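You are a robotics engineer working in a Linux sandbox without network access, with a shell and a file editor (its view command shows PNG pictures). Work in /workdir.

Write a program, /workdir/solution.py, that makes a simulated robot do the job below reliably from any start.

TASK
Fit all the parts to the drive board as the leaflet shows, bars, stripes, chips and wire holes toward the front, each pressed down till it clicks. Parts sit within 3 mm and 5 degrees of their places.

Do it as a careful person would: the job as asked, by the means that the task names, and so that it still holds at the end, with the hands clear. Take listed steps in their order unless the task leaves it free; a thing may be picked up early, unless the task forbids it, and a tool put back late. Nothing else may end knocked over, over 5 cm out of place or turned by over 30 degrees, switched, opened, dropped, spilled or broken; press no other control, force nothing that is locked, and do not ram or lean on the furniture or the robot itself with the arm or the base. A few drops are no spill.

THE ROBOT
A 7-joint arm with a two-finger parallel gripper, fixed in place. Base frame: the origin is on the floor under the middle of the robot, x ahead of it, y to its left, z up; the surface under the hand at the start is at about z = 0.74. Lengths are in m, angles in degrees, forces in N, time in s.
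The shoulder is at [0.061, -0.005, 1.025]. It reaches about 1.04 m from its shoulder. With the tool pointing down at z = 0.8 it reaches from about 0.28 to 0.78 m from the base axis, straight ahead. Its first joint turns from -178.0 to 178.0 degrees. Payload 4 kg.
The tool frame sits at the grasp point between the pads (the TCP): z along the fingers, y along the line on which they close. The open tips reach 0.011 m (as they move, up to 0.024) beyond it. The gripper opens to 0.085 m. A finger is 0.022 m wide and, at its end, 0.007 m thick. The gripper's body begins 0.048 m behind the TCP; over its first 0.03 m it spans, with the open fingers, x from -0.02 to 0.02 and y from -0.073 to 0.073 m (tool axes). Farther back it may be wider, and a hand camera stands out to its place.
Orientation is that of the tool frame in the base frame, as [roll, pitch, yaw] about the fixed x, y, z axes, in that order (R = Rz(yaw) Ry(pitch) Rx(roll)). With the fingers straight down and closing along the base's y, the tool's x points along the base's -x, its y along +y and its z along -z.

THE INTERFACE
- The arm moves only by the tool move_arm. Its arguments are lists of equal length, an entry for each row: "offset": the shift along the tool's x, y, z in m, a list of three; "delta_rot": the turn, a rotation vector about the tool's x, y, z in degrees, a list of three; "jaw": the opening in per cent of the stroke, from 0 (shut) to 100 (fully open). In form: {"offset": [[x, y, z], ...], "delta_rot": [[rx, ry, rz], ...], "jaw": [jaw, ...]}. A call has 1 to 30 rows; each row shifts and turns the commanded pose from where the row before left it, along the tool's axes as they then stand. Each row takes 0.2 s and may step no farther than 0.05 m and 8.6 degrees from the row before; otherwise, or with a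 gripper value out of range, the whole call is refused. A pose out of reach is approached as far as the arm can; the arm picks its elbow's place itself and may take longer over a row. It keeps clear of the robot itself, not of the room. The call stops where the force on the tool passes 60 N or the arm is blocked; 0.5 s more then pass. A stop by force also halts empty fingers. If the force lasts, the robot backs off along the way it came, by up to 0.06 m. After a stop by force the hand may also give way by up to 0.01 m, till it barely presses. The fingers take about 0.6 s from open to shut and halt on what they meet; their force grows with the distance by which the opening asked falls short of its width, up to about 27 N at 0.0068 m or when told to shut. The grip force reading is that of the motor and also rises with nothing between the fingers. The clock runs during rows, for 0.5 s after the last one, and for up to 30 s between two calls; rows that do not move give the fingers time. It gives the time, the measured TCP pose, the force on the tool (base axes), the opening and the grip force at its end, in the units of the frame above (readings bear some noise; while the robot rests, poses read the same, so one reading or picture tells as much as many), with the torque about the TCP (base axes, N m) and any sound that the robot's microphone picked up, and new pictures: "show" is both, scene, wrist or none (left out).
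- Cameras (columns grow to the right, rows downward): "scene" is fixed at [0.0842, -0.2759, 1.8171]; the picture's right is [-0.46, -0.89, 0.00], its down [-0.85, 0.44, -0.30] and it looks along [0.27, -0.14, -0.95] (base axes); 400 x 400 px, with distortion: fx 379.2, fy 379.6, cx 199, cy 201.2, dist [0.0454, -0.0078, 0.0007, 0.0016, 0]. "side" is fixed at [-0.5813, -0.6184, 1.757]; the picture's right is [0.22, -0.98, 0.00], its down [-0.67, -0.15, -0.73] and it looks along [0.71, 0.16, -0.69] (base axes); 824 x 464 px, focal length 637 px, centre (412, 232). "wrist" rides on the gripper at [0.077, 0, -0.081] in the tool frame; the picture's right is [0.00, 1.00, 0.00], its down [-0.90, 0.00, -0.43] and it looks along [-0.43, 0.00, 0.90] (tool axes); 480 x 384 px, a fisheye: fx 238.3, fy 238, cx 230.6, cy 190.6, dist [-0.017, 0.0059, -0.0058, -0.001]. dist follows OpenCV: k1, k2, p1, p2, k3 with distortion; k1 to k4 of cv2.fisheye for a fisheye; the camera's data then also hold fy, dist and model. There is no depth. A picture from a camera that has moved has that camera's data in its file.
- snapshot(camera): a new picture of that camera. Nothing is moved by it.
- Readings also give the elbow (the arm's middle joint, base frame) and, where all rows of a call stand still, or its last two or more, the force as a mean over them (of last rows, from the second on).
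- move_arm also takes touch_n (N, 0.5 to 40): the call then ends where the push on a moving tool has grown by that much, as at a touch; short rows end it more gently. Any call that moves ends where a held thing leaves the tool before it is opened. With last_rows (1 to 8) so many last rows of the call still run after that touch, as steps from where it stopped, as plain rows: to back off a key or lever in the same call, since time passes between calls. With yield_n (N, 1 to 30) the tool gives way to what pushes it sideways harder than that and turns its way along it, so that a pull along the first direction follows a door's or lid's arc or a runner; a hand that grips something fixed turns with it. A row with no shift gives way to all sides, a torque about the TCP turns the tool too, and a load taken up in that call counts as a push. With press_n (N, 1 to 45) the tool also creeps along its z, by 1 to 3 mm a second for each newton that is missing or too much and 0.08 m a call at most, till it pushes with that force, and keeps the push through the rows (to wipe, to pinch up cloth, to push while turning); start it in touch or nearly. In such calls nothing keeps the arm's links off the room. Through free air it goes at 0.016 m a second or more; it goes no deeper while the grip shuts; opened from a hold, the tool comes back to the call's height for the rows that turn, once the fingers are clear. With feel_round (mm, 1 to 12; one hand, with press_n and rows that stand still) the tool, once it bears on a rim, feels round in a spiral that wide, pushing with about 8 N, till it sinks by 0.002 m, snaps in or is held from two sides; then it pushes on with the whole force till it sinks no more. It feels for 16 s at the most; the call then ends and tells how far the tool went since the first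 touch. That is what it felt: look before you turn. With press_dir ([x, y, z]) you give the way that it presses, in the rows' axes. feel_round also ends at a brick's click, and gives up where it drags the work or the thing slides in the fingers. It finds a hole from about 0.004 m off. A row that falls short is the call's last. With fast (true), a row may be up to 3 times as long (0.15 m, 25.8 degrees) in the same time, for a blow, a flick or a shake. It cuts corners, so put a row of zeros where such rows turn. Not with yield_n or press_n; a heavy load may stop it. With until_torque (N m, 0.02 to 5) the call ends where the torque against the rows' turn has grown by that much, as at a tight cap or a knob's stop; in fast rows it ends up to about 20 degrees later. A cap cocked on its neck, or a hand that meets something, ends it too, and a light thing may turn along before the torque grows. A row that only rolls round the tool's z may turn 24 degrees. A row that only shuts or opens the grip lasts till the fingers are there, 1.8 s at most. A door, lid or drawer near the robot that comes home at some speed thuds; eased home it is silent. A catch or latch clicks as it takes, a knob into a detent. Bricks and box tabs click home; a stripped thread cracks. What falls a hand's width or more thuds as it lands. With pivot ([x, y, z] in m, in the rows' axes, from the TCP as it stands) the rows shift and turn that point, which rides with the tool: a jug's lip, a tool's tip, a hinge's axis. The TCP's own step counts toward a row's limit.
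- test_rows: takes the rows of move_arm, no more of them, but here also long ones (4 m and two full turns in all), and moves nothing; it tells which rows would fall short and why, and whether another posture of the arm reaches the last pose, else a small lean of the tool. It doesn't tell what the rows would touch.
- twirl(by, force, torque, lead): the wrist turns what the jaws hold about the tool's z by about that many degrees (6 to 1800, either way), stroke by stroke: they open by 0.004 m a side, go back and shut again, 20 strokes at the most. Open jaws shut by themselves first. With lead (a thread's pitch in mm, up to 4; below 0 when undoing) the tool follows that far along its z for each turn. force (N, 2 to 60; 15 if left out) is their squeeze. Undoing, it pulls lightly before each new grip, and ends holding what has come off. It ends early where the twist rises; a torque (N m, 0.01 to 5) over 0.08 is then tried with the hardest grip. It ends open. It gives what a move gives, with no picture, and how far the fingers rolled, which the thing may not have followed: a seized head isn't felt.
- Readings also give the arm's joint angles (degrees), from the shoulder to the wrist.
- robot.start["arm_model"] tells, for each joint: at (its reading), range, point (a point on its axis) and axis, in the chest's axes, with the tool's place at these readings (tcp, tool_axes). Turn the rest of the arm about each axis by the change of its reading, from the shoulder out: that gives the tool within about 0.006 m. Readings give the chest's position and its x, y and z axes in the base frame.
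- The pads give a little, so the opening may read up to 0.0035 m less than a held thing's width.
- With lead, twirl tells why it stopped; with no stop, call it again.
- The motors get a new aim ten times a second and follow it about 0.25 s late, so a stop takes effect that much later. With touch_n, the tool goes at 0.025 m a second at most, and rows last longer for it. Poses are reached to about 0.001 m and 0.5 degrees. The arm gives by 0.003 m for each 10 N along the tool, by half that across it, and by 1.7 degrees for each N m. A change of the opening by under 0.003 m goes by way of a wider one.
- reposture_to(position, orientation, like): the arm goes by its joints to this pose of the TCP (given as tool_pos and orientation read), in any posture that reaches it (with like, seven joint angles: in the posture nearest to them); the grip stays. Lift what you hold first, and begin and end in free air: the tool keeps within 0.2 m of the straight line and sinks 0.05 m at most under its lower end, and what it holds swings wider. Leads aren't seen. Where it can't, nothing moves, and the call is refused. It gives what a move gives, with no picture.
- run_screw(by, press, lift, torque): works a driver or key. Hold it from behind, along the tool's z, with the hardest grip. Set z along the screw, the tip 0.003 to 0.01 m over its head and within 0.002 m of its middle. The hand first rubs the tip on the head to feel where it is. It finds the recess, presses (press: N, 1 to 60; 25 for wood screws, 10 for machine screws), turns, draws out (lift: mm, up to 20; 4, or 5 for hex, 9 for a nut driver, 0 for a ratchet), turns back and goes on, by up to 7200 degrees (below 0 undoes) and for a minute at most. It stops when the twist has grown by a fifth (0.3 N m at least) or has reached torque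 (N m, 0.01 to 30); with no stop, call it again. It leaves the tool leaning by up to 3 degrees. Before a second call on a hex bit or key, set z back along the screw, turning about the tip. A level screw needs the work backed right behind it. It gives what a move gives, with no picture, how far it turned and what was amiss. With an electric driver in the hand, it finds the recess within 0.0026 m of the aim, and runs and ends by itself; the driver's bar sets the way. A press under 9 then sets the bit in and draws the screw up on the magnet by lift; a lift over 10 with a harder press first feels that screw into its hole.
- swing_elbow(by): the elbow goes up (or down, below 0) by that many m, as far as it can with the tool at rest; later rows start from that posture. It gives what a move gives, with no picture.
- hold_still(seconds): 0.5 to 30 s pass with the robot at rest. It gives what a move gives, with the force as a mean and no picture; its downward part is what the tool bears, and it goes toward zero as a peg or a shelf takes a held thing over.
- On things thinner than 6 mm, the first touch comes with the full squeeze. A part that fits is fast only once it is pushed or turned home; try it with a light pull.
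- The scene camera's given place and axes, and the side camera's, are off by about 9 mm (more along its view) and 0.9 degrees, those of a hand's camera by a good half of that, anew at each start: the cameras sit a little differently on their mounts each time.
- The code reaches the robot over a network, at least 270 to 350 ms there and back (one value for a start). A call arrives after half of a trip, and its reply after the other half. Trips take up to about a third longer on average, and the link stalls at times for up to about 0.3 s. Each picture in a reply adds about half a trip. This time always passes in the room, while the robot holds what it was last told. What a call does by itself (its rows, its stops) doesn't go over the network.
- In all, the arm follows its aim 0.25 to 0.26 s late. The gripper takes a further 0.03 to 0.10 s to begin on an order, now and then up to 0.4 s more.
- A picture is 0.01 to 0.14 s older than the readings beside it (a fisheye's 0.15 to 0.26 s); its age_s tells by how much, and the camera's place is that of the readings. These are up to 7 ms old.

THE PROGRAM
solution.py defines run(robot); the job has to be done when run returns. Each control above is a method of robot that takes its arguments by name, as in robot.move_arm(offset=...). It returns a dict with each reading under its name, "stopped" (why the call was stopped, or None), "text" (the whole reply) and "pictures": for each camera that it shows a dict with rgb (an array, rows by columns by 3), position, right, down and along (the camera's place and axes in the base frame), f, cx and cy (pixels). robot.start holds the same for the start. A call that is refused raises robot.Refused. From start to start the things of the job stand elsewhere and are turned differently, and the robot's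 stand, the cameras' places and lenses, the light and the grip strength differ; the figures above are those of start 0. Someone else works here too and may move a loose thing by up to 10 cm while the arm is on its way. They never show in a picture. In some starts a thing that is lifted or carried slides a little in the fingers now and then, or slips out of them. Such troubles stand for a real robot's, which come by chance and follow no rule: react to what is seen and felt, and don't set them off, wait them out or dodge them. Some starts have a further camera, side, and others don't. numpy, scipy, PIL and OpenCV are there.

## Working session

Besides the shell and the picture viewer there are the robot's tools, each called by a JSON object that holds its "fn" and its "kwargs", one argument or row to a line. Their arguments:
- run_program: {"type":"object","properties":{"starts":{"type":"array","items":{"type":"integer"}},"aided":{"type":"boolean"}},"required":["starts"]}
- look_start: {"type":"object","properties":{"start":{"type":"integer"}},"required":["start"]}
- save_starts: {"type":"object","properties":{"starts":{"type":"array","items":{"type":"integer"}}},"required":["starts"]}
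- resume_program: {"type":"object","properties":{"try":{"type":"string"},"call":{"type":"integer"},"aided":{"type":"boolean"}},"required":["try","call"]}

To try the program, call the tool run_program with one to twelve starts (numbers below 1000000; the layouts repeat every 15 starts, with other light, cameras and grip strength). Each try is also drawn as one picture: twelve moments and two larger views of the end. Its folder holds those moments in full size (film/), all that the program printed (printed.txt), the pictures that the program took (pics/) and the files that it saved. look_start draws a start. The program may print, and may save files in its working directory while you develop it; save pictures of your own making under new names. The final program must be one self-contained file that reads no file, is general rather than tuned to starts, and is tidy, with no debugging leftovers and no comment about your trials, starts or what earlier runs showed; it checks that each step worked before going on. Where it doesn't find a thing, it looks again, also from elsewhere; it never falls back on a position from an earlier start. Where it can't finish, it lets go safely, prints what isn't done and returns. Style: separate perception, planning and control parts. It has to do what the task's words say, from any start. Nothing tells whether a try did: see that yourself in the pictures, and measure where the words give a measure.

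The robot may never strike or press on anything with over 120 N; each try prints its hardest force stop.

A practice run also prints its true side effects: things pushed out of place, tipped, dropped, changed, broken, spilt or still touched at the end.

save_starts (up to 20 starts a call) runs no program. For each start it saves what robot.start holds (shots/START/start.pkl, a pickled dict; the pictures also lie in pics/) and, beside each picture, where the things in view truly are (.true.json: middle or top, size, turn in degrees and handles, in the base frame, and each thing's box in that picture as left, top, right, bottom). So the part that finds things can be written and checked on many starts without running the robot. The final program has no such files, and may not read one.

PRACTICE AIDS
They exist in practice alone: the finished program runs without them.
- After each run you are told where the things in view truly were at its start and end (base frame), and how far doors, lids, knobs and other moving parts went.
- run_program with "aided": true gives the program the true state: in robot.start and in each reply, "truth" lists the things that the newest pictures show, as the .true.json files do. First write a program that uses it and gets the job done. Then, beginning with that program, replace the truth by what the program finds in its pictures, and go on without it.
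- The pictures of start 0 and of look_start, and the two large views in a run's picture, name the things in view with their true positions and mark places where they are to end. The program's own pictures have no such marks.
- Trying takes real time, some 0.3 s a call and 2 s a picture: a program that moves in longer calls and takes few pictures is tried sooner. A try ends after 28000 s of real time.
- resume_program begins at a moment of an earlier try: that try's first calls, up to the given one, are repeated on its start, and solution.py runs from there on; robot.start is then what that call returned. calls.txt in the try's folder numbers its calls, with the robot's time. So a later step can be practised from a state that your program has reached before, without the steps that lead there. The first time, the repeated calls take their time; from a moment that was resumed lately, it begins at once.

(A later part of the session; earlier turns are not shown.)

```bash
cd /workdir; cat dev/src/50_parts.py
```

```text
# =============================================================================
# Perception: the parts
# =============================================================================

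SIGHTS = sphere_points(400).astype(np.float32)
CUBE_TURNS = Rotation.create_group("O").as_matrix()
HALF_TURN = frame(turn(Z, 180))
EVIDENCE_CAP = 3.0


def ripple(rgb, pixel):
    """For pixels that are so large on the thing: the evidence for a field of fine stripes, and for a bright line."""
    scale = 1.6 * MM / pixel
    level = np.float32(tone(rgb)[..., 0])
    ridges = level - cv2.GaussianBlur(level, (0, 0), scale)
    energy = cv2.GaussianBlur(np.abs(ridges), (0, 0), 1.1 * scale)
    disc = cv2.getStructuringElement(cv2.MORPH_ELLIPSE, (int(7 * scale) | 1,) * 2)
    stripes = np.clip(3 * np.log(cv2.morphologyEx(energy, cv2.MORPH_OPEN, disc) / 0.05 + 1e-6), -1.5, EVIDENCE_CAP)
    return stripes, 5 * np.tanh(ridges / 0.15)


def evidence(rgb, expected, materials, pixel):
    """For each material, a picture of how strongly the colours speak for it against what is expected there."""
    table, tones = densities(), tone_bin(rgb)
    behind = 0.4 * table[MATERIALS.index("anything"), tones]
    for index in np.unique(expected):
        behind += cv2.GaussianBlur(np.float32(expected == index), (0, 0), 0.9) * table[index, tones]
    own = np.array([table[MATERIALS.index(name), tones] for name in materials])
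    pictures = np.clip(np.log((own + 0.05) / behind), -EVIDENCE_CAP, EVIDENCE_CAP)
    if "ribs" in materials:
        plain = cv2.blur(np.float32(expected <= MATERIALS.index("foam")), (5, 5))
        stripes, ridges = ripple(rgb, pixel)
        ribbed = (pictures[materials.index("ribs")] + np.minimum(stripes, stripes * (0.3 + 0.7 * plain))) / 1.5
        pictures[materials.index("ribs")] = ribbed - 0.2 * ridges
        if "crest" in materials:
            pictures[materials.index("crest")] = ribbed + ridges
    return pictures


class Patch:
    """The part of a view round a point, with the depth of known things and the evidence for materials."""

    def __init__(self, view, centre, half, things, materials):
        self.eye, distance = view.eye, np.linalg.norm(centre - view.eye)
        along = unit(centre - view.eye)
        right = unit(np.cross(view.pose[:3, 1], along))
        self.axes = np.stack([right, np.cross(along, right), along], 1)
        self.focal = view.focal[0]
        self.middle = int(np.ceil(half / distance * self.focal))
        self.size = 2 * self.middle + 1
        u, v = np.meshgrid(*[(np.arange(self.size) - self.middle) / self.focal] * 2)
        rays = unit(np.stack([u, v, np.ones(u.shape)], -1)) @ self.axes.T
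        self.rays, pixels = rays.reshape(-1, 3), view.project(self.eye + rays)
        depth, expected = (each.reshape(u.shape) for each in first_hits(self.eye, self.rays, things + view.hand))
        depth = depth * (rays @ along)
        near = cv2.dilate(np.uint8(depth < 0.7 * distance), np.ones((5, 5))) > 0
        self.depth = np.where(view.contains(pixels) & ~near, depth, 0).astype(np.float32)
        pictures = evidence(view.sample(pixels) * view.gain, expected, materials, distance / self.focal)
        self.evidence = np.float32(pictures.reshape(-1, self.size))

    def covered(self, shape, pose):
        """The evidence of each pixel that the shape covers at a pose."""
        distance, solid = cast(shape.painted, carry(inverse(pose), self.eye), self.rays @ pose[:3, :3])
        seen = np.flatnonzero(distance * (self.rays @ self.axes[:, 2]) < self.depth.ravel() + 2 * MM)
        materials = np.array([shape.materials.index(each.material) for each in shape.painted])
        return self.evidence.reshape(-1, len(self.rays))[materials[solid[seen]], seen]


@functools.lru_cache
def surface_samples(shape, spacing):
    """Points about the shape's middle, their materials, how squarely each of SIGHTS sees them, and their areas."""
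    points, normals, areas, materials = shape.surface(spacing)
    facing = np.maximum(SIGHTS @ normals.T, 0)
    for row, sight in zip(facing, SIGHTS):
        front = np.flatnonzero(row)
        row[front[shape.blocks(points[front] + normals[front] * 0.2 * MM, sight)]] = 0
    return np.float32(points - shape.middle), np.float32(materials), np.uint8(facing * 255), np.float32(areas / 255)


def colour_scores(shape, patches, rotations, middles, spacing):
    """For many poses of the shape, roughly: the summed evidence of the pixels that it covers, and their number."""
    if len(rotations) > 500:
        halves = zip(np.array_split(rotations, 2), np.array_split(middles, 2))
        return np.hstack([colour_scores(shape, patches, *half, spacing) for half in halves])
    points, materials, facing, areas = surface_samples(shape, spacing)
    scores, counts = np.zeros((2, len(rotations)))
    for patch in patches:
        turned = np.float32(patch.axes.T @ rotations)
        offsets = np.float32((middles - patch.eye) @ patch.axes)
        x, y, z = ((turned[:, axis] @ points.T + offsets[:, axis, None]) for axis in range(3))
        scale = np.float32(patch.focal) / z
        column, row = x * scale + patch.middle, np.clip(y * scale + patch.middle, 0, patch.size - 1)
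        sight = np.argmin(np.einsum("nij,ni->nj", turned, offsets) @ SIGHTS.T, 1)
        in_sight = z < cv2.remap(patch.depth, column, row, cv2.INTER_NEAREST) + 2 * MM
        weight = facing[sight] * areas * scale * scale * in_sight
        value = cv2.remap(patch.evidence, column, row + materials * patch.size, cv2.INTER_LINEAR)
        scores += np.einsum("np,np->n", weight, value)
        counts += weight.sum(1)
    return scores, counts


def distinct(rotations, scores, count, angle):
    """The indices of the best rotations that are at least an angle apart."""
    kept, free = [], np.ones(len(scores), bool)
    flat = rotations.reshape(-1, 9)
    while free.any() and len(kept) < count:
        kept.append(np.argmax(np.where(free, scores, -np.inf)))
        free &= flat @ flat[kept[-1]] < 1 + 2 * np.cos(np.radians(angle))
    return kept


def climb(score, rotations, middles, shifts, radius, children=12):
    """Improves each pose by random steps that shrink through the given sizes in millimetres."""
    random = np.random.default_rng(0)
    count = len(rotations)
    for shift in np.multiply(shifts, MM):
        steps = random.normal(size=(count, children, 6)) * shift * (random.random((count, children, 6)) < 0.6)
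        steps[:, 0] = 0
        tried = Rotation.from_rotvec(steps[..., 3:].reshape(-1, 3) * 1.5 / radius).as_matrix()
        tried = tried @ np.repeat(rotations, children, 0), (middles[:, None] + steps[..., :3]).reshape(-1, 3)
        scores = score(*tried)
        best = scores.reshape(count, children).argmax(1) + np.arange(count) * children
        rotations, middles = tried[0][best], tried[1][best]
    return rotations, middles, scores[best]


@functools.lru_cache
def trial_rotations():
    """Each face up at each heading, and an even spread of all other rotations."""
    faces = [np.eye(3), turn(X, 90), turn(X, -90), turn(Y, 90), turn(Y, -90), turn(X, 180)]
    faces += [turn(np.cross(up, Z), angle_between(up, Z)) for up in sphere_points(70)]
    return np.array([turn(Z, yaw) @ face for face in faces for yaw in range(0, 360, 20)])


def ground_misfit(shape, terrain, rotations, middles):
    """What each pixel of a pose costs for floating over the terrain or being sunk in it.

    Pins may stick in anything but the bench.
    """
    points = np.vstack([shape.corners - shape.middle, surface_samples(shape, shape.radius / 2)[0]])
    body = points[points[:, 2] + shape.middle[2] > -0.1 * MM]
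    poses = np.tile(np.eye(4), (len(middles), 1, 1))
    poses[:, :3, :3], poses[:, :3, 3] = rotations, middles
    under_bench = BENCH - middles[:, 2] - (rotations[:, 2] @ points.T).min(1)
    misfit = np.maximum.reduce([terrain.lowest(poses, points, 2), -terrain.lowest(poses, body, -2), under_bench])
    return 0.1 * np.clip(misfit / MM - 1, 0, 8)


def pose_scores(shape, patches, terrain, fineness, rotations, middles):
    """The colours' evidence for poses, less for those that don't rest on the terrain."""
    scores, counts = colour_scores(shape, patches, rotations, middles, shape.radius / fineness)
    return scores - counts * ground_misfit(shape, terrain, rotations, middles)


def likeliest(shape, score, rotations, middles):
    """The best few of many poses, each finely improved."""
    kept = distinct(rotations, score(rotations, middles), 8, 12)
    rotations, middles, scores = climb(score, rotations[kept], middles[kept], np.geomspace(1.0, 0.25, 8), shape.radius)
    return [frame(rotations[i], middles[i] - rotations[i] @ shape.middle) for i in distinct(rotations, scores, 4, 12)]


def search_pose(kind, patches, terrain, guess):
    """Likely poses of a part whose middle is near a guess, the best first."""
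    shape = kind.shape
    coarse, fine = (functools.partial(pose_scores, shape, patches, terrain, fineness) for fineness in (5, 11))
    rotations = trial_rotations()
    hub = kind.hub - shape.middle
    rotations, middles, scores = climb(coarse, rotations, guess - rotations @ hub / 2, [3], shape.radius, 4)
    for count, shifts in ((150, (3, 2.5, 2)), (40, (2, 1.5, 1.5, 1, 1))):
        kept = distinct(rotations, scores, count, 15)
        rotations, middles, scores = climb(coarse, rotations[kept], middles[kept], shifts, shape.radius)
    best = scores.argmax()
    twins = rotations[best] @ (turns(Z, np.arange(0, 360, 15)) if kind is CAN else CUBE_TURNS)
    rotations = np.vstack([rotations, twins])
    middles = np.vstack([middles, middles[best] + rotations[best] @ hub - twins @ hub])
    return likeliest(shape, fine, *climb(coarse, rotations, middles, [1.0, 0.7], shape.radius)[:2])


def search_round(kind, patches, terrain, pose):
    """Likely poses among those that are a little turned and shifted from one."""
    shape, random = kind.shape, np.random.default_rng(0)
    score = functools.partial(pose_scores, shape, patches, terrain, 8)
    rotations = Rotation.from_rotvec(random.normal(0, 0.25, (80, 3))).as_matrix() @ pose[:3, :3]
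    middles = carry(pose, shape.middle) + random.normal(0, 4 * MM, (80, 3))
    return likeliest(shape, score, *climb(score, rotations, middles, np.geomspace(2.5, 0.8, 7), shape.radius)[:2])


def best_views(views, point, things, count):
    """The nearest views that show the point, from directions that differ."""
    cloud = point + 0.012 * sphere_points(14) * (1, 1, 0.3) + 0.005 * Z
    merit = np.array([view.shows(cloud, things).mean() ** 2 / np.linalg.norm(view.eye - point) ** 2 for view in views])
    sights = unit([view.eye - point for view in views])
    chosen = []
    while merit.max() > 2 and len(chosen) < count:
        chosen.append(merit.argmax())
        merit = merit * np.clip(np.linalg.norm(sights - sights[chosen[-1]], axis=1) / 0.5, 0, 1)
    return [views[index] for index in chosen]


def mark_evidence(shape, pose, views, things):
    """Over how many pixels of their borders the black and white marks show their contrast."""
    total = 0.0
    for view in views:
        index = visible_edges(view, shape, pose, things)
        index = index[shape.contrasts[shape.edges[5][index]] != 0]
        if len(index):
            points, _, outward, cap, _, number, _ = (column[index] for column in shape.edges)
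            outward = np.where(np.abs(np.sum(outward * shape.marks[number], 1))[:, None] > 0.5, cap, outward)
            pixels = view.project(carry(pose, points + np.multiply.outer([-1.2 * MM, 1.2 * MM], outward)))
            inside, outside = tone(view.sample(pixels))[..., 0]
            width = np.linalg.norm(pixels[0] - pixels[1], axis=1)
            total += np.minimum(width, 4) @ (np.tanh((outside - inside) / 0.25) * shape.contrasts[number] - 0.25)
    return total * shape.spacing / (2.5 * MM)


@dataclass(eq=False)
class Sighting:
    """A part's pose with its evidence, the colours' and edges' agreement (up to 1) and its lead over twins."""
    kind: Kind
    pose: np.ndarray
    score: float
    colour: float
    edges: float
    sure_of_top: float = np.inf
    sure_of_front: float = np.inf

    @property
    def credible(self):
        return (self.colour > 0.15 and self.edges > 0.4) or (self.colour > 0.05 and self.edges > 0.5)

    @property
    def recognised(self):
        """Credible enough for a part that is expected here; shade may spoil its colour."""
        return self.credible or (self.colour > -0.15 and self.edges > 0.55)

    @property
    def clear(self):
        return self.colour > 0.35 and self.edges > 0.6

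    @property
    def certain(self):
        return (self.colour > 0.1 and self.edges > (0.6 if self.kind.ribbed else 0.5)
                and min(self.sure_of_top, self.sure_of_front) > self.kind.lead)

    @property
    def telling_side(self):
        """The direction from which a further look would clear up a doubt, or zero."""
        return self.pose[:3, :3] @ self.kind.face * (self.sure_of_front < self.kind.lead)

    def holds(self, point):
        """Whether a point lies in the part or close by."""
        shape, local = self.kind.shape, carry(inverse(self.pose), point)
        return (np.abs(local - shape.middle) < (shape.high - shape.low) / 2 + 3 * MM).all()

    @property
    def middle(self):
        return carry(self.pose, self.kind.shape.middle)


def judge(kind, pose, views, patches, things, terrain):
    """Weighs the evidence of colours, edges and marks for a pose."""
    shape = kind.shape
    colours = np.hstack([patch.covered(shape, pose) for patch in patches])
    found = [match_edges(view, shape, pose, 1.5, things) for view in views]
    edges = sum(np.sum((each.strength * np.exp(-(each.offset / each.pixel) ** 2) - 0.35) * shape.spacing / each.pixel)
                for each in found)
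    score = colours.sum() + (16 if kind.ribbed else 4) * edges + 6 * mark_evidence(shape, pose, views, things)
    if terrain:
        score -= len(colours) * ground_misfit(shape, terrain, pose[None, :3, :3], carry(pose, shape.middle)[None])[0]
    return Sighting(kind, pose, score, colours.sum() / (EVIDENCE_CAP * len(colours) + 30), edge_share(found))


def can_roll(kind, pose):
    return kind is CAN and abs(pose[2, 2]) < 0.5


def settled(kind, pose, terrain):
    """The nearest pose in which the part rests flat on the terrain."""
    up = max((up for up, _ in kind.rests), key=lambda up: pose[2, :3] @ up)
    if can_roll(kind, pose):
        up = pose[2, :3] * (1, 1, 0)
    rotation = aligning(pose[:3, :3] @ up, Z) @ pose[:3, :3]
    pose = frame(rotation, carry(pose, kind.hub) - rotation @ kind.hub)
    return shifted(pose, -Z * terrain.clearance(carry(pose, kind.shape.corners), -3).min())


def refine(kind, pose, flat, views, patches, things, terrain):
    """The sighting after a fit to the edges, either flat on the terrain or free."""
    if flat:
        pose = settled(kind, pose, terrain)
        spread = 0.005, 0.005, 0.0001, 0.1 if can_roll(kind, pose) else 1e-5, 1e-5, 0.1
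        pose = fit_edges(views, kind.shape, pose, spread, (3.5, 2.5, 2, 1.5), things, turn(Z, heading(pose[:3, 2])))[0]
    else:
        pose = fit_edges(views, kind.shape, pose, (0.002,) * 3 + (0.1,) * 3, (2.5, 2, 1.5, 1.5), things)[0]
    sighting = judge(kind, pose, views, patches, things, terrain)
    sighting.flat = flat  # DEV
    sighting.score += flat * 0.04 * abs(sighting.score)
    return sighting


def best_of(kind, poses, *context):
    """The best sighting from first guesses of the pose, each tried flat and free, and from its twins."""
    def refined(poses):
        return max((refine(kind, pose, flat, *context) for pose in poses for flat in (True, False)),
                   key=lambda each: each.score)

    best = refined(poses)
    twins = sorted((judge(kind, pose, *context) for pose in kind.twins(best.pose)), key=lambda each: -each.score)
    if not np.allclose(twins[0].pose, best.pose):
        best = refined([twins[0].pose])
    for twin in twins[1:]:
        lead = twins[0].score - twin.score
        if twin.pose[:3, 2] @ twins[0].pose[:3, 2] < 0.9:
            best.sure_of_top = min(best.sure_of_top, lead)
        elif twin.pose[:3, 0] @ twins[0].pose[:3, 0] < 0.9:
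            best.sure_of_front = min(best.sure_of_front, lead)
    return best


def fit_part(kind, views, guess, things, terrain, expected=None):
    """The best sighting of a part near a place; the search ends as soon as one is clear."""
    if not views:
        return None
    patches = [Patch(view, guess, kind.shape.radius + 0.015, things, kind.shape.materials) for view in views]
    context = views, patches, things, terrain
    best = None if expected is None else best_of(kind, [expected], *context)
    if not (best and best.clear):
        best = best_of(kind, ([best.pose] if best else []) + search_pose(kind, patches, terrain, guess), *context)
    if not best.clear and best.colour > 0.15:
        best = best_of(kind, [best.pose] + search_round(kind, patches, terrain, best.pose)[:2], *context)
    if kind.symmetric and expected is not None:
        best.pose = min((best.pose, best.pose @ HALF_TURN), key=lambda pose: apart(pose, expected)[1])
    return best


def agreement(kind, pose, view, things):
    """How well one view shows the part at about this pose."""
    patches = [Patch(view, carry(pose, kind.shape.middle), kind.shape.radius + 0.005, things, kind.shape.materials)]
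    pose = fit_edges([view], kind.shape, pose, (0.001,) * 3 + (0.03,) * 3, (3, 2), things)[0]
    return judge(kind, pose, [view], patches, things, None)


def track(part, views, things, terrain):
    """A new sighting of a known part from close views, the newest last, or None if it is gone.

    Views from before the part has moved are dropped.
    """
    def fitted(chosen):
        return fit_part(part.kind, chosen, part.middle, things, terrain, part.pose)

    seen = agreement(part.kind, part.pose, views[-1], things)
    absent = seen.colour < -0.2
    if len(views) > 1 and not seen.recognised:
        alone = fitted(views[-1:])
        if absent or (alone.clear and alone.edges > seen.edges + 0.2):
            del views[:-1]
            return alone if alone.recognised else None
    sighting = fitted(views[-4:])
    return sighting if sighting.recognised or (len(views) == 1 and not absent) else None


def locate_held(view, kind, expected, things):
    """The pose of a part between the fingers, which may have slid or turned there, and the share of its edges seen.

    One picture tells little along the line of sight, so that way the part is taken to be where it was.
    """
    shape, closing = kind.shape, view.tool[:3, 1]
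    middle = carry(expected, shape.middle)
    across = unit(np.cross(closing, middle - view.eye))
    axes = np.stack([across, closing, np.cross(across, closing)], 1)

    def fitted(shift, angle):
        pose = nudged(expected, np.r_[shift * MM * across, np.radians(angle) * closing], middle)
        spread = 1.5 * MM, MM, 0.2 * MM, 0.003, 0.006, 0.003
        pose, found = fit_edges([view], shape, pose, spread, (4, 2.5, 1.5), things, axes)
        share = edge_share(found)
        return share - abs(shift) / 50 - bool(angle) * (0.15 + abs(angle) / 100), pose, share

    for angles in ([0], range(-24, 25, 6)):
        fits = [fitted(shift, angle) for shift in range(-9, 10, 3) for angle in angles]
        _, pose, share = max(fits, key=lambda fit: fit[0])
        if share > 0.45:
            break
    if kind is CAN:
        pose = fit_edges([view], shape, pose, (1e-4,) * 3 + (1e-4, 1e-4, 0.05), (3, 2, 1.5), things, pose[:3, :3])[0]
    trace('held', '%.2f' % share, offset(pose, expected, axes, shape.middle))  # DEV
    return pose, share


def colour_spots(views, things, terrain, materials):
    """For each material, the places where the views agree on a blot of it, the clearest first."""
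    ground = carry(terrain.board, plane_grid(0.58, 0.35, 0.005))
    rise = -terrain.clearance(ground, -6)
    points = ground + np.add.outer([0.006, 0.014, 0.024, 0.042], rise)[..., None] * Z
    points = points.reshape(-1, *ground.shape[1:])
    sums, weights = np.zeros((len(materials), *points.shape[:2])), np.full(points.shape[:2], 8.0)
    for view in views:
        pixels = np.stack(np.meshgrid(*[np.arange(0, size, 2) for size in view.rgb.shape[1::-1]]), -1)
        rays = view.rays(pixels).reshape(-1, 3)
        depth, expected = (each.reshape(pixels.shape[:2]) for each in first_hits(view.eye, rays, things + view.hand))
        depth = cv2.erode(np.float32(depth * view.contains(pixels, 4)), np.ones((3, 3)))
        at, distance = view.project(points) / 2, np.linalg.norm(points - view.eye, axis=-1)
        weight = view.contains(2 * at) * (view.sample(at, depth, cv2.INTER_NEAREST) > distance - 0.004) / distance ** 2
        weights += weight
        for total, blots in zip(sums, evidence(view.rgb[::2, ::2] * view.gain, expected, materials, 2.4 * MM)):
            total += weight * view.sample(at, cv2.GaussianBlur(blots, (0, 0), 1.7) + 0.6, cv2.INTER_LINEAR)
    spots = {}
    for material, total in zip(materials, sums):
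        clear = (total / weights).reshape(-1, *rise.shape) * (rise < 0.06)
        clear[3] *= material == CAN.lid
        level, clear = np.minimum(clear.argmax(0), 2), clear.max(0)
        rows, columns = np.nonzero((clear == ndimage.maximum_filter(clear, 7)) & (clear > 0.1))
        spots[material] = [points.reshape(-1, *ground.shape)[level[row, column], row, column]
                           for _, row, column in sorted(zip(-clear[rows, columns], rows, columns))]
    return spots


SEARCH_ORDER = ["yellow", "green", "purple", "navy", "blue", "maroon", "orange", "red", "copper", "beige",
                "brown", "ribs", "black"]


def find_parts(kinds, views, things, terrain):
    """Sightings of as many of the kinds as the views show, the most telling colours first."""
    colours = sorted({each for kind in kinds for each in (kind.material, kind.lid) if each})
    spots = colour_spots(views, things, terrain, colours)
    found = []
    for material in sorted({kind.material for kind in kinds}, key=SEARCH_ORDER.index):
        wanted = [kind for kind in kinds if kind.material == material]
        known = things + [(each.kind.shape, each.pose) for each in found]
        places, fits = [], []
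        for colour in filter(None, (material, wanted[0].lid)):
            places += [spot for spot in spots[colour] if not any(each.holds(spot) for each in found)][:len(wanted) + 3]
        for place in places:
            near = best_views(views, place, known, 4)
            if not any(each.holds(place) for each, _ in fits if each.colour > 0.55 and each.edges > 0.7):
                worth = 1 / (8 + sum(np.linalg.norm(view.eye - place) ** -2 for view in near))
                sightings = [fit_part(kind, near, place, known, terrain) for kind in dict.fromkeys(wanted)]
                fits += [(each, each.score * each.edges * worth) for each in sightings if each and each.credible]
        for sighting, merit in sorted(fits, key=lambda fit: -fit[1]):
            if merit > 4 and sighting.kind in wanted and not any(each.holds(sighting.middle) for each in found):
                wanted.remove(sighting.kind)
                found.append(sighting)
    return found
```

```bash
cd /workdir; cat dev/src/85_job.py
```

```text
# =============================================================================
# Control: the job
# =============================================================================

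CLOSE, WIDE, STANDOFF, TALLEST = 0.14, 0.27, 0.048, 0.048
TRIES_PER_PART = 14
HEAVIEST = 4.0  # newtons; a greater load means that the part is caught on something
THINNEST, WIDTH_TOLERANCE, FARTHEST_SLIDE = 0.8 * MM, 3.6 * MM, 13 * MM
SURVEYS = [(WIDE, [(0.4, -0.17), (0.2, -0.19), (0, -0.19), (-0.2, -0.19), (-0.4, -0.17),
                   (-0.38, 0.08), (-0.19, 0.09), (0, 0.09), (0.19, 0.09), (0.38, 0.08)]),
           (0.22, [(0.48, 0.17), (0.28, 0.2), (0.1, 0.02), (-0.1, 0.02), (-0.28, 0.2), (-0.48, 0.13), (-0.48, -0.08),
                   (-0.29, -0.05), (-0.3, -0.27), (0, -0.27), (0.3, -0.27), (0.29, -0.05), (0.48, -0.08)])]


class Setback(Exception):
    """A step did not work out; the job looks again and goes on from what it then sees."""


class DeadEnd(Exception):
    """The job can't be finished."""


@dataclass
class Load:
    """The part in the hand, with its pose in the tool's frame and its width between the pads."""
    part: Sighting
    grip: np.ndarray
    width: float


class Job:
    def __init__(self, robot):
        self.robot, self.arm = robot, Arm(robot)
        self.kinematics = self.arm.kinematics
        self.camera = inverse(self.arm.pose) @ View(robot.start["pictures"]["wrist"]).given
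        self.mount, self.gain = np.eye(4), np.ones(3)
        self.scene, self.load, self.failed_grasps = None, None, []

    # Moving and looking

    def skyline(self):
        """The terrain that the hand has to pass over; a part that is still missing may stand anywhere."""
        missing = len(self.scene.unseen()) > bool(self.load)
        return self.scene.terrain().at_least(TALLEST * missing)

    def follow(self, goal, onward=None, jaw=None):
        """Goes to the goal over everything known, and sets the jaw while high above it.

        False if the arm's posture lets it not get there, or not onward.
        """
        arm = self.arm
        openings = [arm.opening] if jaw is None else np.linspace(arm.opening, jaw, 3)
        points = np.vstack([each for opening in openings for each in hand_points(round(opening, 3))])
        if self.load:
            points = np.vstack([points, carry(self.load.grip, self.load.part.kind.shape.corners)])
        for path in routes(self.kinematics, arm.aim, arm.joints, goal, self.skyline(), points):
            if arm.can_follow(path + [goal if onward is None else onward]):
                arrived = arm.move(*path[:-1])
                if arrived and jaw not in (None, arm.jaw):
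                    arm.set_jaw(jaw)
                arrived = arrived and arm.move(goal, step=0.02)
                self.check_load()
                if arm.stopped:
                    raise Setback(f"the arm was stopped on its way ({arm.stopped})")
                return arrived
        return False

    def rise(self):
        """Brings the hand high over the bench, by whichever way the joints allow."""
        arm = self.arm
        if self.follow(self.kinematics.aloft(arm.aim)):
            return
        for by in (0.1 * Z, -0.05 * arm.aim[:3, 2], (self.kinematics.aloft(arm.aim) - arm.aim)[:3, 3], 0.1 * Z):
            if arm.pose[2, 3] < BENCH + 0.2:
                trace('rise', by / MM, arm.joints)  # DEV
                arm.shift(by, 0.02, touch_n=6)
        self.check_load()
        if arm.pose[2, 3] < BENCH + 0.15:
            raise Setback("the arm can't rise")

    def unwind(self, goal):
        """Brings the arm, high over the bench, into the best posture for the goal."""
        kinematics, arm = self.kinematics, self.arm
        trace('unwind', arm.joints, getattr(arm, 'tested', '')[:160])  # DEV
        self.rise()
        best = kinematics.posture(goal, arm.joints)
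        for pose in kinematics.turning_poses(goal, arm.aim):
            swung = arm.swing(pose, kinematics.posture(pose, best))
            self.check_load()
            if swung:
                break

    def travel(self, goal, onward=None, jaw=None):
        arm = self.arm
        if abs(arm.joints[2]) > 65:
            arm.raise_elbow()
        if (self.kinematics.twisted(arm.joints) and not self.load) or not self.follow(goal, onward, jaw):
            self.unwind(goal)
            if not self.follow(goal, onward, jaw):
                raise Setback("the arm finds no way to its goal")

    def check_load(self):
        if self.load and self.arm.opening < THINNEST:
            load, self.load = self.load, None
            load.part.pose = self.arm.pose @ load.grip
            trace('lost', self.arm.stopped, self.arm.pose[:3, 3], self.arm.opening / MM)  # DEV
            self.search(load.part)
            raise Setback(f"the {load.part.kind.name} slipped out of the fingers")

    def look(self):
        view = self.arm.look()
        view.pose, view.gain = view.given @ self.mount, self.gain
        balance(view, self.scene.board, self.scene.things())
        keep(view)  # DEV
        return view

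    def look_at(self, point, distance, earlier=(), part=None, side=(0, 0, 0)):
        """A list with a picture of a point from a new side, which is empty if the camera can't get there."""
        things = self.scene.things(without=[part])
        for pose in viewpoints(self.kinematics, self.camera, point, distance, things, self.skyline(),
                               self.arm.aim, earlier, side)[:3]:
            with contextlib.suppress(Setback):
                self.travel(pose, jaw=STROKE)
                return [self.look()]
            trace('no view')  # DEV
        return []

    def sweep(self, distance, places):
        return [view for x, y in places for view in self.look_at(carry(self.scene.board, (x, y, 0.02)), distance)]

    # Finding things

    def measure_board(self):
        """Measures the board and the hand camera's mount from near by; returns the views if that has worked."""
        views = self.look_at(self.scene.board[:3, 3] + 0.03 * Z, 0.3)
        if not views:
            return []
        self.scene = Scene(locate_board(views[0], self.scene.board[:3, 3], 0.08)[0])
        for side, x in ((135, 0.07), (45, -0.07), (-45, 0.07), (-135, -0.07)):
            point = carry(self.scene.board, (x, 0, 0.03))
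            for pose in steep_viewpoints(self.kinematics, self.camera, point, side)[:1]:
                with contextlib.suppress(Setback):
                    self.travel(pose)
                    views.append(self.look())
        board, mount, share = calibrate(views, self.scene.board, np.eye(4))
        trace('board', board[:3, 3] / MM, heading(board[:3, 0]), mount[:3, 3] / MM, rotvec(mount[:3, :3]), share)  # DEV
        if share < 0.6:
            return []
        self.scene, self.mount, self.camera = Scene(board), mount, self.camera @ mount
        return views

    def find_board(self):
        """Finds and measures the board; while no picture shows it well, the arm swings aside for new ones."""
        pictures = self.robot.start["pictures"]
        for bearing in (-70, 35, -80, 50, -20):
            board, likeness = spot_board(pictures)
            trace('spot', board[:2, 3] / MM, heading(board[:3, 0]), float(likeness))  # DEV
            self.scene = Scene(board)
            views = self.measure_board() if likeness > 0.62 else []
            if views:
                return views
            with contextlib.suppress(Setback):
                self.travel(frame(pointing_down(bearing), turn(Z, bearing) @ (0.45, 0, BENCH + 0.33)))
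            pictures = self.arm.pictures("both")
        raise DeadEnd("the board is not to be found")

    def survey(self):
        views = self.find_board() + self.sweep(*SURVEYS[0])
        self.scene.map_furniture(views)
        self.gain = np.median([view.gain for view in views], 0)
        self.update_parts(views)
        if self.scene.unseen():
            self.update_parts(views + self.sweep(*SURVEYS[1]))

    def update_parts(self, views):
        """Forgets the parts that the views show to be gone, and adds those that were missing."""
        scene = self.scene
        for part in list(scene.loose):
            things = scene.things(without=[part])
            near = [view for view in views if np.linalg.norm(view.eye - part.middle) < 0.32]
            near = near and best_views(near, part.middle, things, 2)
            if near and not any(agreement(part.kind, part.pose, view, things).recognised for view in near):
                scene.loose.remove(part)
        missing = scene.unseen()
        if missing and views:
            scene.loose += find_parts(missing, views, scene.things(), scene.terrain())
        trace('parts', len(scene.loose), 'of', 19 - len(scene.fitted), 'sought', [k.name for k in missing][:4])  # DEV

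    def look_round(self, point):
        """Brings the knowledge of the parts near a point up to date."""
        views = []
        for _ in range(3):
            views += self.look_at(np.array([*point[:2], BENCH + 0.02]), 0.23, views)
        self.update_parts(views)

    def search(self, part):
        """Looks round the place where a part has gone missing."""
        if part in self.scene.loose:
            self.scene.loose.remove(part)
        self.look_round(part.middle)

    def candidates(self, kind):
        """The loose parts of a kind; the bench is searched, each time from nearer, if none is known."""
        for nearness, (distance, places) in itertools.product((1, 0.75), SURVEYS):
            if not self.scene.loose_of(kind):
                self.update_parts(self.sweep(nearness * distance, places))
        if not self.scene.loose_of(kind):
            raise DeadEnd(f"no {kind.name} is to be found")
        return self.scene.loose_of(kind)

    def refit(self, part, views):
        """Updates a part from close views, the newest last."""
        if not views:
            raise Setback(f"the camera can't get at the {part.kind.name}")
        sighting = track(part, views, self.scene.things(without=[part]), self.scene.terrain(without=[part]))
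        trace('see', part.kind.name, len(views), describe(sighting, part, self.scene))  # DEV
        if sighting is None:
            self.search(part)
            raise Setback(f"the {part.kind.name} is not where it was")
        if sighting.recognised:
            vars(part).update(vars(sighting))
        return sighting

    def inspect(self, part):
        """Close views of a part, till its pose is beyond doubt."""
        views = []
        for _ in range(5):
            views += self.look_at(part.middle, CLOSE, views, part, part.telling_side * bool(views))
            if self.refit(part, views).certain and len(views) > 1:
                break
        return views

    # Taking a part

    def reach_for(self, transfer, views):
        """Brings the open fingers round the part, after a last look from just above it.

        Beside a card that lies flat they feel for the ground.
        """
        arm, part = self.arm, transfer.part
        planned = part.pose @ transfer.grasp
        self.failed_grasps.append(planned)
        self.travel(planned @ frame(None, -STANDOFF * Z), planned, min(transfer.width + 2 * transfer.pick_gap, STROKE))
        views.append(self.look())
        self.refit(part, views)
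        tool = part.pose @ transfer.grasp
        distance, angle = apart(planned, tool)
        if distance > 3 * MM or angle > 6:
            self.failed_grasps.pop()
            raise Setback(f"the {part.kind.name} lies otherwise than it seemed")
        arm.steer(tool @ frame(None, -0.036 * Z), 0.006)
        for depth, step in ((0.02, 0.005), (0.008, 0.004), (0, 0.002)):
            if not arm.steer(tool @ frame(None, -depth * Z), step, touch_n=3):
                break
        trace('grasp', bool(arm.stopped), offset(arm.pose, tool, tool[:3, :3], np.zeros(3)), arm.force)  # DEV
        if apart(tool, arm.pose)[0] > 3.5 * MM:
            self.withdraw()
            self.look_round(part.middle)
            raise Setback(f"a finger touched something on the way to the {part.kind.name}")
        if part.kind.lies_flat(part.pose[2, :3]) and not arm.stopped:
            arm.shift(-0.004 * Z, 0.001, touch_n=2)
            trace('felt', bool(arm.stopped), (arm.pose - tool)[:3, 3] / MM, arm.force)  # DEV
        if arm.stopped:
            arm.shift(0.8 * MM * Z, 0.002)

    def grip(self, transfer, views):
        arm, part = self.arm, transfer.part
        self.reach_for(transfer, views)
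        arm.set_jaw(0)
        trace('closed', round(arm.opening / MM, 1), transfer.width / MM, arm.force, arm.reply['gripper_force'])  # DEV
        misfit = not transfer.rough and abs(arm.opening - transfer.width) > WIDTH_TOLERANCE
        if misfit or arm.opening < max(0.4 * transfer.width, THINNEST):
            arm.set_jaw(max(arm.opening, transfer.width) + 2 * transfer.pick_gap)
            self.withdraw()
            raise Setback(f"the fingers missed the {part.kind.name}")
        grip = squeezed(inverse(arm.pose) @ part.pose, transfer.grasp)
        self.scene.loose.remove(part)
        self.load = Load(part, grip, arm.opening if transfer.rough else transfer.width)

    def lift(self):
        """Raises the held part a little; False, with the part lowered again, if something hangs on it."""
        arm = self.arm
        arm.shift(0.008 * Z, 0.004)
        arm.rest(3)
        free = arm.force[2] > -HEAVIEST
        trace('lifted', round(arm.opening / MM, 1), arm.force, extra(arm.reply)[1:])  # DEV
        arm.shift((0.008 if free else -0.008) * Z, 0.004)
        arm.pops.clear()
        self.check_load()
        return free

    def work_loose(self, part):
        """Frees a part whose pins stick in a tray, by rocking it over one finger tip and then over the other."""
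        arm, views = self.arm, self.inspect(part)
        if abs(part.pose[2, 2]) < 0.9:
            return
        transfer = upright_grasp(part, self.kinematics)
        self.grip(transfer, views)
        upright = arm.aim
        for angle in rocking_steps(self.scene.terrain(), upright, transfer.width):
            arm.press(8)
            for _ in range(7):
                arm.move(rocked(arm.aim, transfer.width, angle), step=0.003)
                arm.press(10)
            arm.relax()
            if self.lift():
                return
            arm.move(upright, step=0.003)
        self.let_go(transfer.pick_gap)

    def pick(self, transfer, views):
        self.grip(transfer, views)
        if not self.lift():
            self.let_go(transfer.pick_gap)
            self.work_loose(transfer.part)
            raise Setback(f"the {transfer.part.kind.name} was stuck")

    def withdraw(self):
        self.arm.shift(-0.03 * self.arm.aim[:3, 2], 0.01)

    def look_at_load(self):
        """Measures the part's place in the fingers anew, and returns the picture."""
        load, view = self.load, self.look()
        self.check_load()
        pose, share = locate_held(view, load.part.kind, view.tool @ load.grip, self.scene.things())
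        if share > 0.45:
            load.grip = inverse(view.tool) @ pose
        return view

    # Putting a part down

    def release(self, gap):
        """Opens the fingers; the part is then a loose one."""
        load, self.load = self.load, None
        self.arm.relax()
        load.part.pose = self.arm.pose @ load.grip
        self.scene.loose.append(load.part)
        self.arm.set_jaw(self.arm.opening + 2 * gap)

    def let_go(self, gap):
        self.release(gap)
        self.withdraw()

    def feel_for_slot(self, tool, across):
        """Lowers the held card, each time a little farther to one side, till its tongue sinks in."""
        arm, rim = self.arm, tool[2, 3] + self.load.part.kind.pin_length
        arm.steer(shifted(tool, 0.016 * Z), 0.005, touch_n=2)
        for aside in (0, 1, -1, 0.5, -0.5, 2, -2, 1.5, -1.5, 3, -3, 4, -4):
            over = shifted(tool, aside * MM * across)
            arm.steer(shifted(over, (rim + 0.003 - tool[2, 3]) * Z), 0.004, touch_n=2)
            arm.steer(shifted(over, -0.003 * Z), 0.0012, touch_n=2)
            trace('slot', aside, bool(arm.stopped), (arm.pose - tool)[:3, 3] @ across / MM, (arm.pose - tool)[2, 3] / MM, arm.force)  # DEV
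            self.check_load()
            if arm.pose[2, 3] < rim - 0.004:
                return
            rim = max(rim, arm.pose[2, 3])
            arm.shift((rim + 0.003 - arm.pose[2, 3]) * Z, 0.004)
        raise Setback(f"the {self.load.part.kind.name} does not go into the tray's slot")

    def put_down(self, transfer):
        arm, load = self.arm, self.load
        tool = transfer.goal @ inverse(load.grip)
        self.travel(shifted(tool, 0.03 * Z), tool)
        if not transfer.rough:
            self.look_at_load()
        tool = transfer.goal @ inverse(load.grip)
        if load.part.kind.thin and transfer.goal[2, 2] > 0.99:
            self.feel_for_slot(tool, transfer.goal[:3, 1])
        else:
            for height, step in ((0.016, 0.005), (0.004, 0.004), (-0.008, 0.0012)):
                if not arm.steer(shifted(tool, height * Z), step, touch_n=2):
                    break
        trace('put', bool(arm.stopped), (arm.pose[:3, 3] - tool[:3, 3]) / MM, arm.force)  # DEV
        self.check_load()
        if arm.pose[2, 3] > tool[2, 3] + 0.012 and not transfer.rough:
            arm.shift(0.02 * Z, 0.006)
            self.scene.avoid(transfer.goal[:3, 3])
            raise Setback(f"something lies where the {load.part.kind.name} was to be put down")
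        self.let_go(transfer.drop_gap)
        self.failed_grasps.clear()

    def put_aside(self):
        """Empties the hand on a free spot."""
        load = self.load
        if load:
            load.part.pose = self.arm.pose @ load.grip
            self.put_down(way_down(self.scene, self.kinematics, load.part, load.grip, load.width))

    # Fitting a part

    def line_up(self, transfer, seat, twist):
        """Brings the pins just over their holes; returns the tool's pose at the seat, and the gap to open by.

        A touch that comes a little early means that the part hangs lower in the fingers than it seems.
        """
        arm, load, kind = self.arm, self.load, seat.kind
        planned = transfer.goal @ inverse(load.grip)
        self.travel(shifted(planned, (kind.pin_length + 0.016) * Z), planned)
        view = self.look_at_load()
        if abs(arm.opening - load.width) > WIDTH_TOLERANCE:
            raise Setback(f"the {kind.name} has turned in the fingers")
        things = [*self.scene.parts(), (kind.shape, view.tool @ load.grip)]
        board = board_as_seen(view, self.scene.board, things)
        trace('board seen', offset(board, self.scene.board, np.eye(3), seat.pose[:3, 3]))  # DEV
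        tool = board @ inverse(self.scene.board) @ transfer.goal @ frame(turn(Z, twist)) @ inverse(load.grip)
        gap = transfer.drop_gap
        distance, angle = apart(transfer.goal @ transfer.grasp, tool)
        if distance > 4 * MM or angle > 6 + abs(twist):
            (cost,), (gap,) = room_costs(self.scene.terrain(), tool[None], load.width)
            if np.isinf(cost + self.kinematics.strains([tool])[0]):
                raise Setback(f"the {kind.name} has slid too far in the fingers")
        for height in (0.009, 0.003):
            if not arm.steer(shifted(tool, (kind.pin_length + height) * Z), 0.004, touch_n=4):
                break
        early = arm.pose[2, 3] - tool[2, 3] - kind.pin_length
        if early > FARTHEST_SLIDE:
            self.turn_back(seat)
        if arm.stopped and early > 0:
            trace('early', early / MM)  # DEV
            tool = shifted(tool, early * Z)
            arm.steer(shifted(tool, (kind.pin_length + 0.003) * Z), 0.004)
        return tool, gap

    def turn_back(self, seat):
        """Gives up on setting the held part into its socket, and looks for what may be in its way."""
        self.arm.shift(0.015 * Z, 0.006)
        self.put_aside()
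        self.look_round(carry(self.scene.board, seat.pose[:3, 3]))
        raise Setback(f"the {seat.kind.name} does not go into its socket")

    def insert(self, transfer, seat):
        """Sets the held part into its socket, presses it till it clicks and lets go."""
        arm, kind = self.arm, seat.kind
        for spiral, twist in ((3, 0), (5, 7), (6, -7)):
            tool, gap = self.line_up(transfer, seat, twist if kind is CAN else 0)
            arm.clicked = False
            arm.steer(tool, 0.0015, touch_n=4)
            touch = arm.pose[2, 3]
            trace('down', bool(arm.stopped), offset(arm.pose, tool, np.eye(3), np.zeros(3)), arm.force, arm.clicked)  # DEV
            if not arm.clicked:
                arm.press(18, feel_round=spiral)
                trace('pressed', (arm.stopped or '')[15:50], (arm.pose[:3, 3] - tool[:3, 3]) / MM, arm.force, arm.clicked, extra(arm.reply)[1:])  # DEV
            self.check_load()
            sunk = arm.pose[2, 3] < max(tool[2, 3] + 0.5 * kind.pin_length, touch - 0.6 * kind.pin_length)
            aside = np.hypot(*(arm.pose - tool)[:2, 3])
            if sunk and aside < (spiral + 2) * MM:
                arm.press_till_click(22)
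            if arm.clicked or (sunk and aside < 3 * MM):
                self.release(gap)
                arm.shift(0.03 * Z, 0.006)
                trace('left', arm.force, arm.clicked)  # DEV
                if not arm.clicked:
                    arm.pops.clear()
                    raise Setback(f"the {kind.name} has not clicked")
                return
            arm.relax()
            arm.shift((touch + 0.006 - arm.pose[2, 3]) * Z, 0.006)
        self.turn_back(seat)

    def press_home(self, seat):
        """Presses with the shut fingers on a part that stands in its socket; False if it doesn't click."""
        arm = self.arm
        top = carry(self.scene.board @ seat.pose, (0, 0, seat.kind.height))
        tool = pressing_pose(self.scene, self.kinematics, top)
        self.travel(shifted(tool, (seat.kind.pin_length + 0.012) * Z), tool, jaw=0)
        arm.clicked = False
        arm.steer(shifted(tool, (seat.kind.pin_length + 0.003) * Z), 0.004, touch_n=4)
        arm.steer(shifted(tool, -0.003 * Z), 0.002, touch_n=4)
        arm.press_till_click(22)
        trace('home', (arm.pose[:3, 3] - tool[:3, 3]) / MM, arm.force, arm.clicked)  # DEV
        arm.relax()
        arm.shift(0.025 * Z, 0.006)
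        return arm.clicked

    def confirm(self, part, seat):
        """Counts a part that has clicked as fitted, unless pictures show beyond doubt that it sits wrongly."""
        scene = self.scene
        part.pose = min(seat_poses(scene, seat), key=lambda pose: apart(pose, part.pose)[1])
        views = [self.look()]
        for looks_left in (3, 2, 1, 0):
            things, terrain = scene.things(without=[part]), scene.terrain(without=[part])
            seen = fit_part(part.kind, views, part.middle, things, terrain, part.pose)
            trace('confirm', describe(seen, part, scene))  # DEV
            wrong = seen.certain and not stands_in(scene, seat, seen.pose)
            if not looks_left or not (wrong or (part.kind.reversible and not seen.certain)):
                break
            views += self.look_at(part.middle, CLOSE, views, part, seen.telling_side)
        if wrong:
            part.pose = seen.pose
            raise Setback(f"the {part.kind.name} sits wrongly")
        scene.loose.remove(part)
        scene.fitted.append(seat)

    def heed_pops(self):
        """Takes the fitted part that was nearest to each pop for a loose one again."""
        scene = self.scene
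        while self.arm.pops:
            place = carry(inverse(scene.board), self.arm.pops.pop())
            if scene.fitted:
                seat = min(scene.fitted, key=lambda each: np.linalg.norm(each.pose[:3, 3] - place))
                trace('popped', seat.kind.name)  # DEV
                scene.fitted.remove(seat)
                scene.loose.append(Sighting(seat.kind, scene.board @ seat.pose, 0, 0, 0))

    # The job as a whole

    def planner(self, part, seat):
        return Planner(self.scene, self.kinematics, part, seat, self.failed_grasps)

    def choose(self, seat):
        """The loose part that stands in the seat's socket, or else the easiest one to bring there."""
        parts = self.candidates(seat.kind)
        parts = [part for part in parts if seat_error(self.scene, seat, part.pose)[0] < 0.01] or parts
        return parts[0] if len(parts) == 1 else min(parts, key=lambda part: self.planner(part, seat).best().cost)

    def advance(self, seat):
        """One step toward filling a seat: a press on a part that stands in it, or a move of one part."""
        self.put_aside()
        part = self.choose(seat)
        views = self.inspect(part)
        if stands_in(self.scene, seat, part.pose):
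            if self.press_home(seat):
                return self.confirm(part, seat)
            views = self.inspect(part)
        transfer = self.planner(part, seat).best()
        if np.isinf(transfer.cost):
            other = obstacle(self.scene, self.kinematics, part, seat)
            if other is None:
                self.search(part)
                raise Setback(f"there is no way to take the {part.kind.name}")
            views = self.inspect(other)
            transfer = self.planner(other, seat).aside()
            if np.isinf(transfer.cost):
                raise Setback(f"the {other.kind.name} can't be moved out of the way")
        trace('plan', describe_transfer(transfer))  # DEV
        self.pick(transfer, views)
        if transfer.final:
            self.insert(transfer, seat)
            self.confirm(part, seat)
        else:
            self.put_down(transfer)

    def fit(self, seat):
        """Brings a part into its seat, with as many moves and new tries as that takes, up to a limit."""
        self.failed_grasps.clear()
        for _ in range(TRIES_PER_PART):
            try:
                self.advance(seat)
            except (Setback, self.robot.Refused) as setback:
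                print(f"Setback: {setback}.")
            if seat in self.scene.fitted:
                return
        raise DeadEnd(f"the {seat.kind.name} could not be fitted")

    def assemble(self):
        """Fills the seats in the leaflet's order, and again those whose part has come out."""
        for _ in range(2 * len(LEAFLET_ORDER)):
            for seat in self.scene.empty_seats()[:1]:
                self.fit(seat)
                self.heed_pops()

    def finish(self):
        """Empties the hand and takes it clear; a part that can't be put aside is lowered where it is."""
        for tries_left in (3, 2, 1, 0):
            with contextlib.suppress(Setback):
                if self.load and not tries_left:
                    self.arm.shift((BENCH - self.arm.pose[2, 3]) * Z, 0.004, touch_n=2)
                    self.let_go(ROOM[0][0])
                self.put_aside()
                self.rise()
                return


def run(robot):
    job = Job(robot)
    try:
        job.survey()
        job.assemble()
    except (DeadEnd, Setback, robot.Refused) as reason:
        print(f"Stopped: {reason}.")
    finally:
        job.finish()
    missing = [seat.kind.name for seat in job.scene.empty_seats()]
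    print(f"Not fitted: {', '.join(missing)}." if missing else "All parts are fitted.")
```

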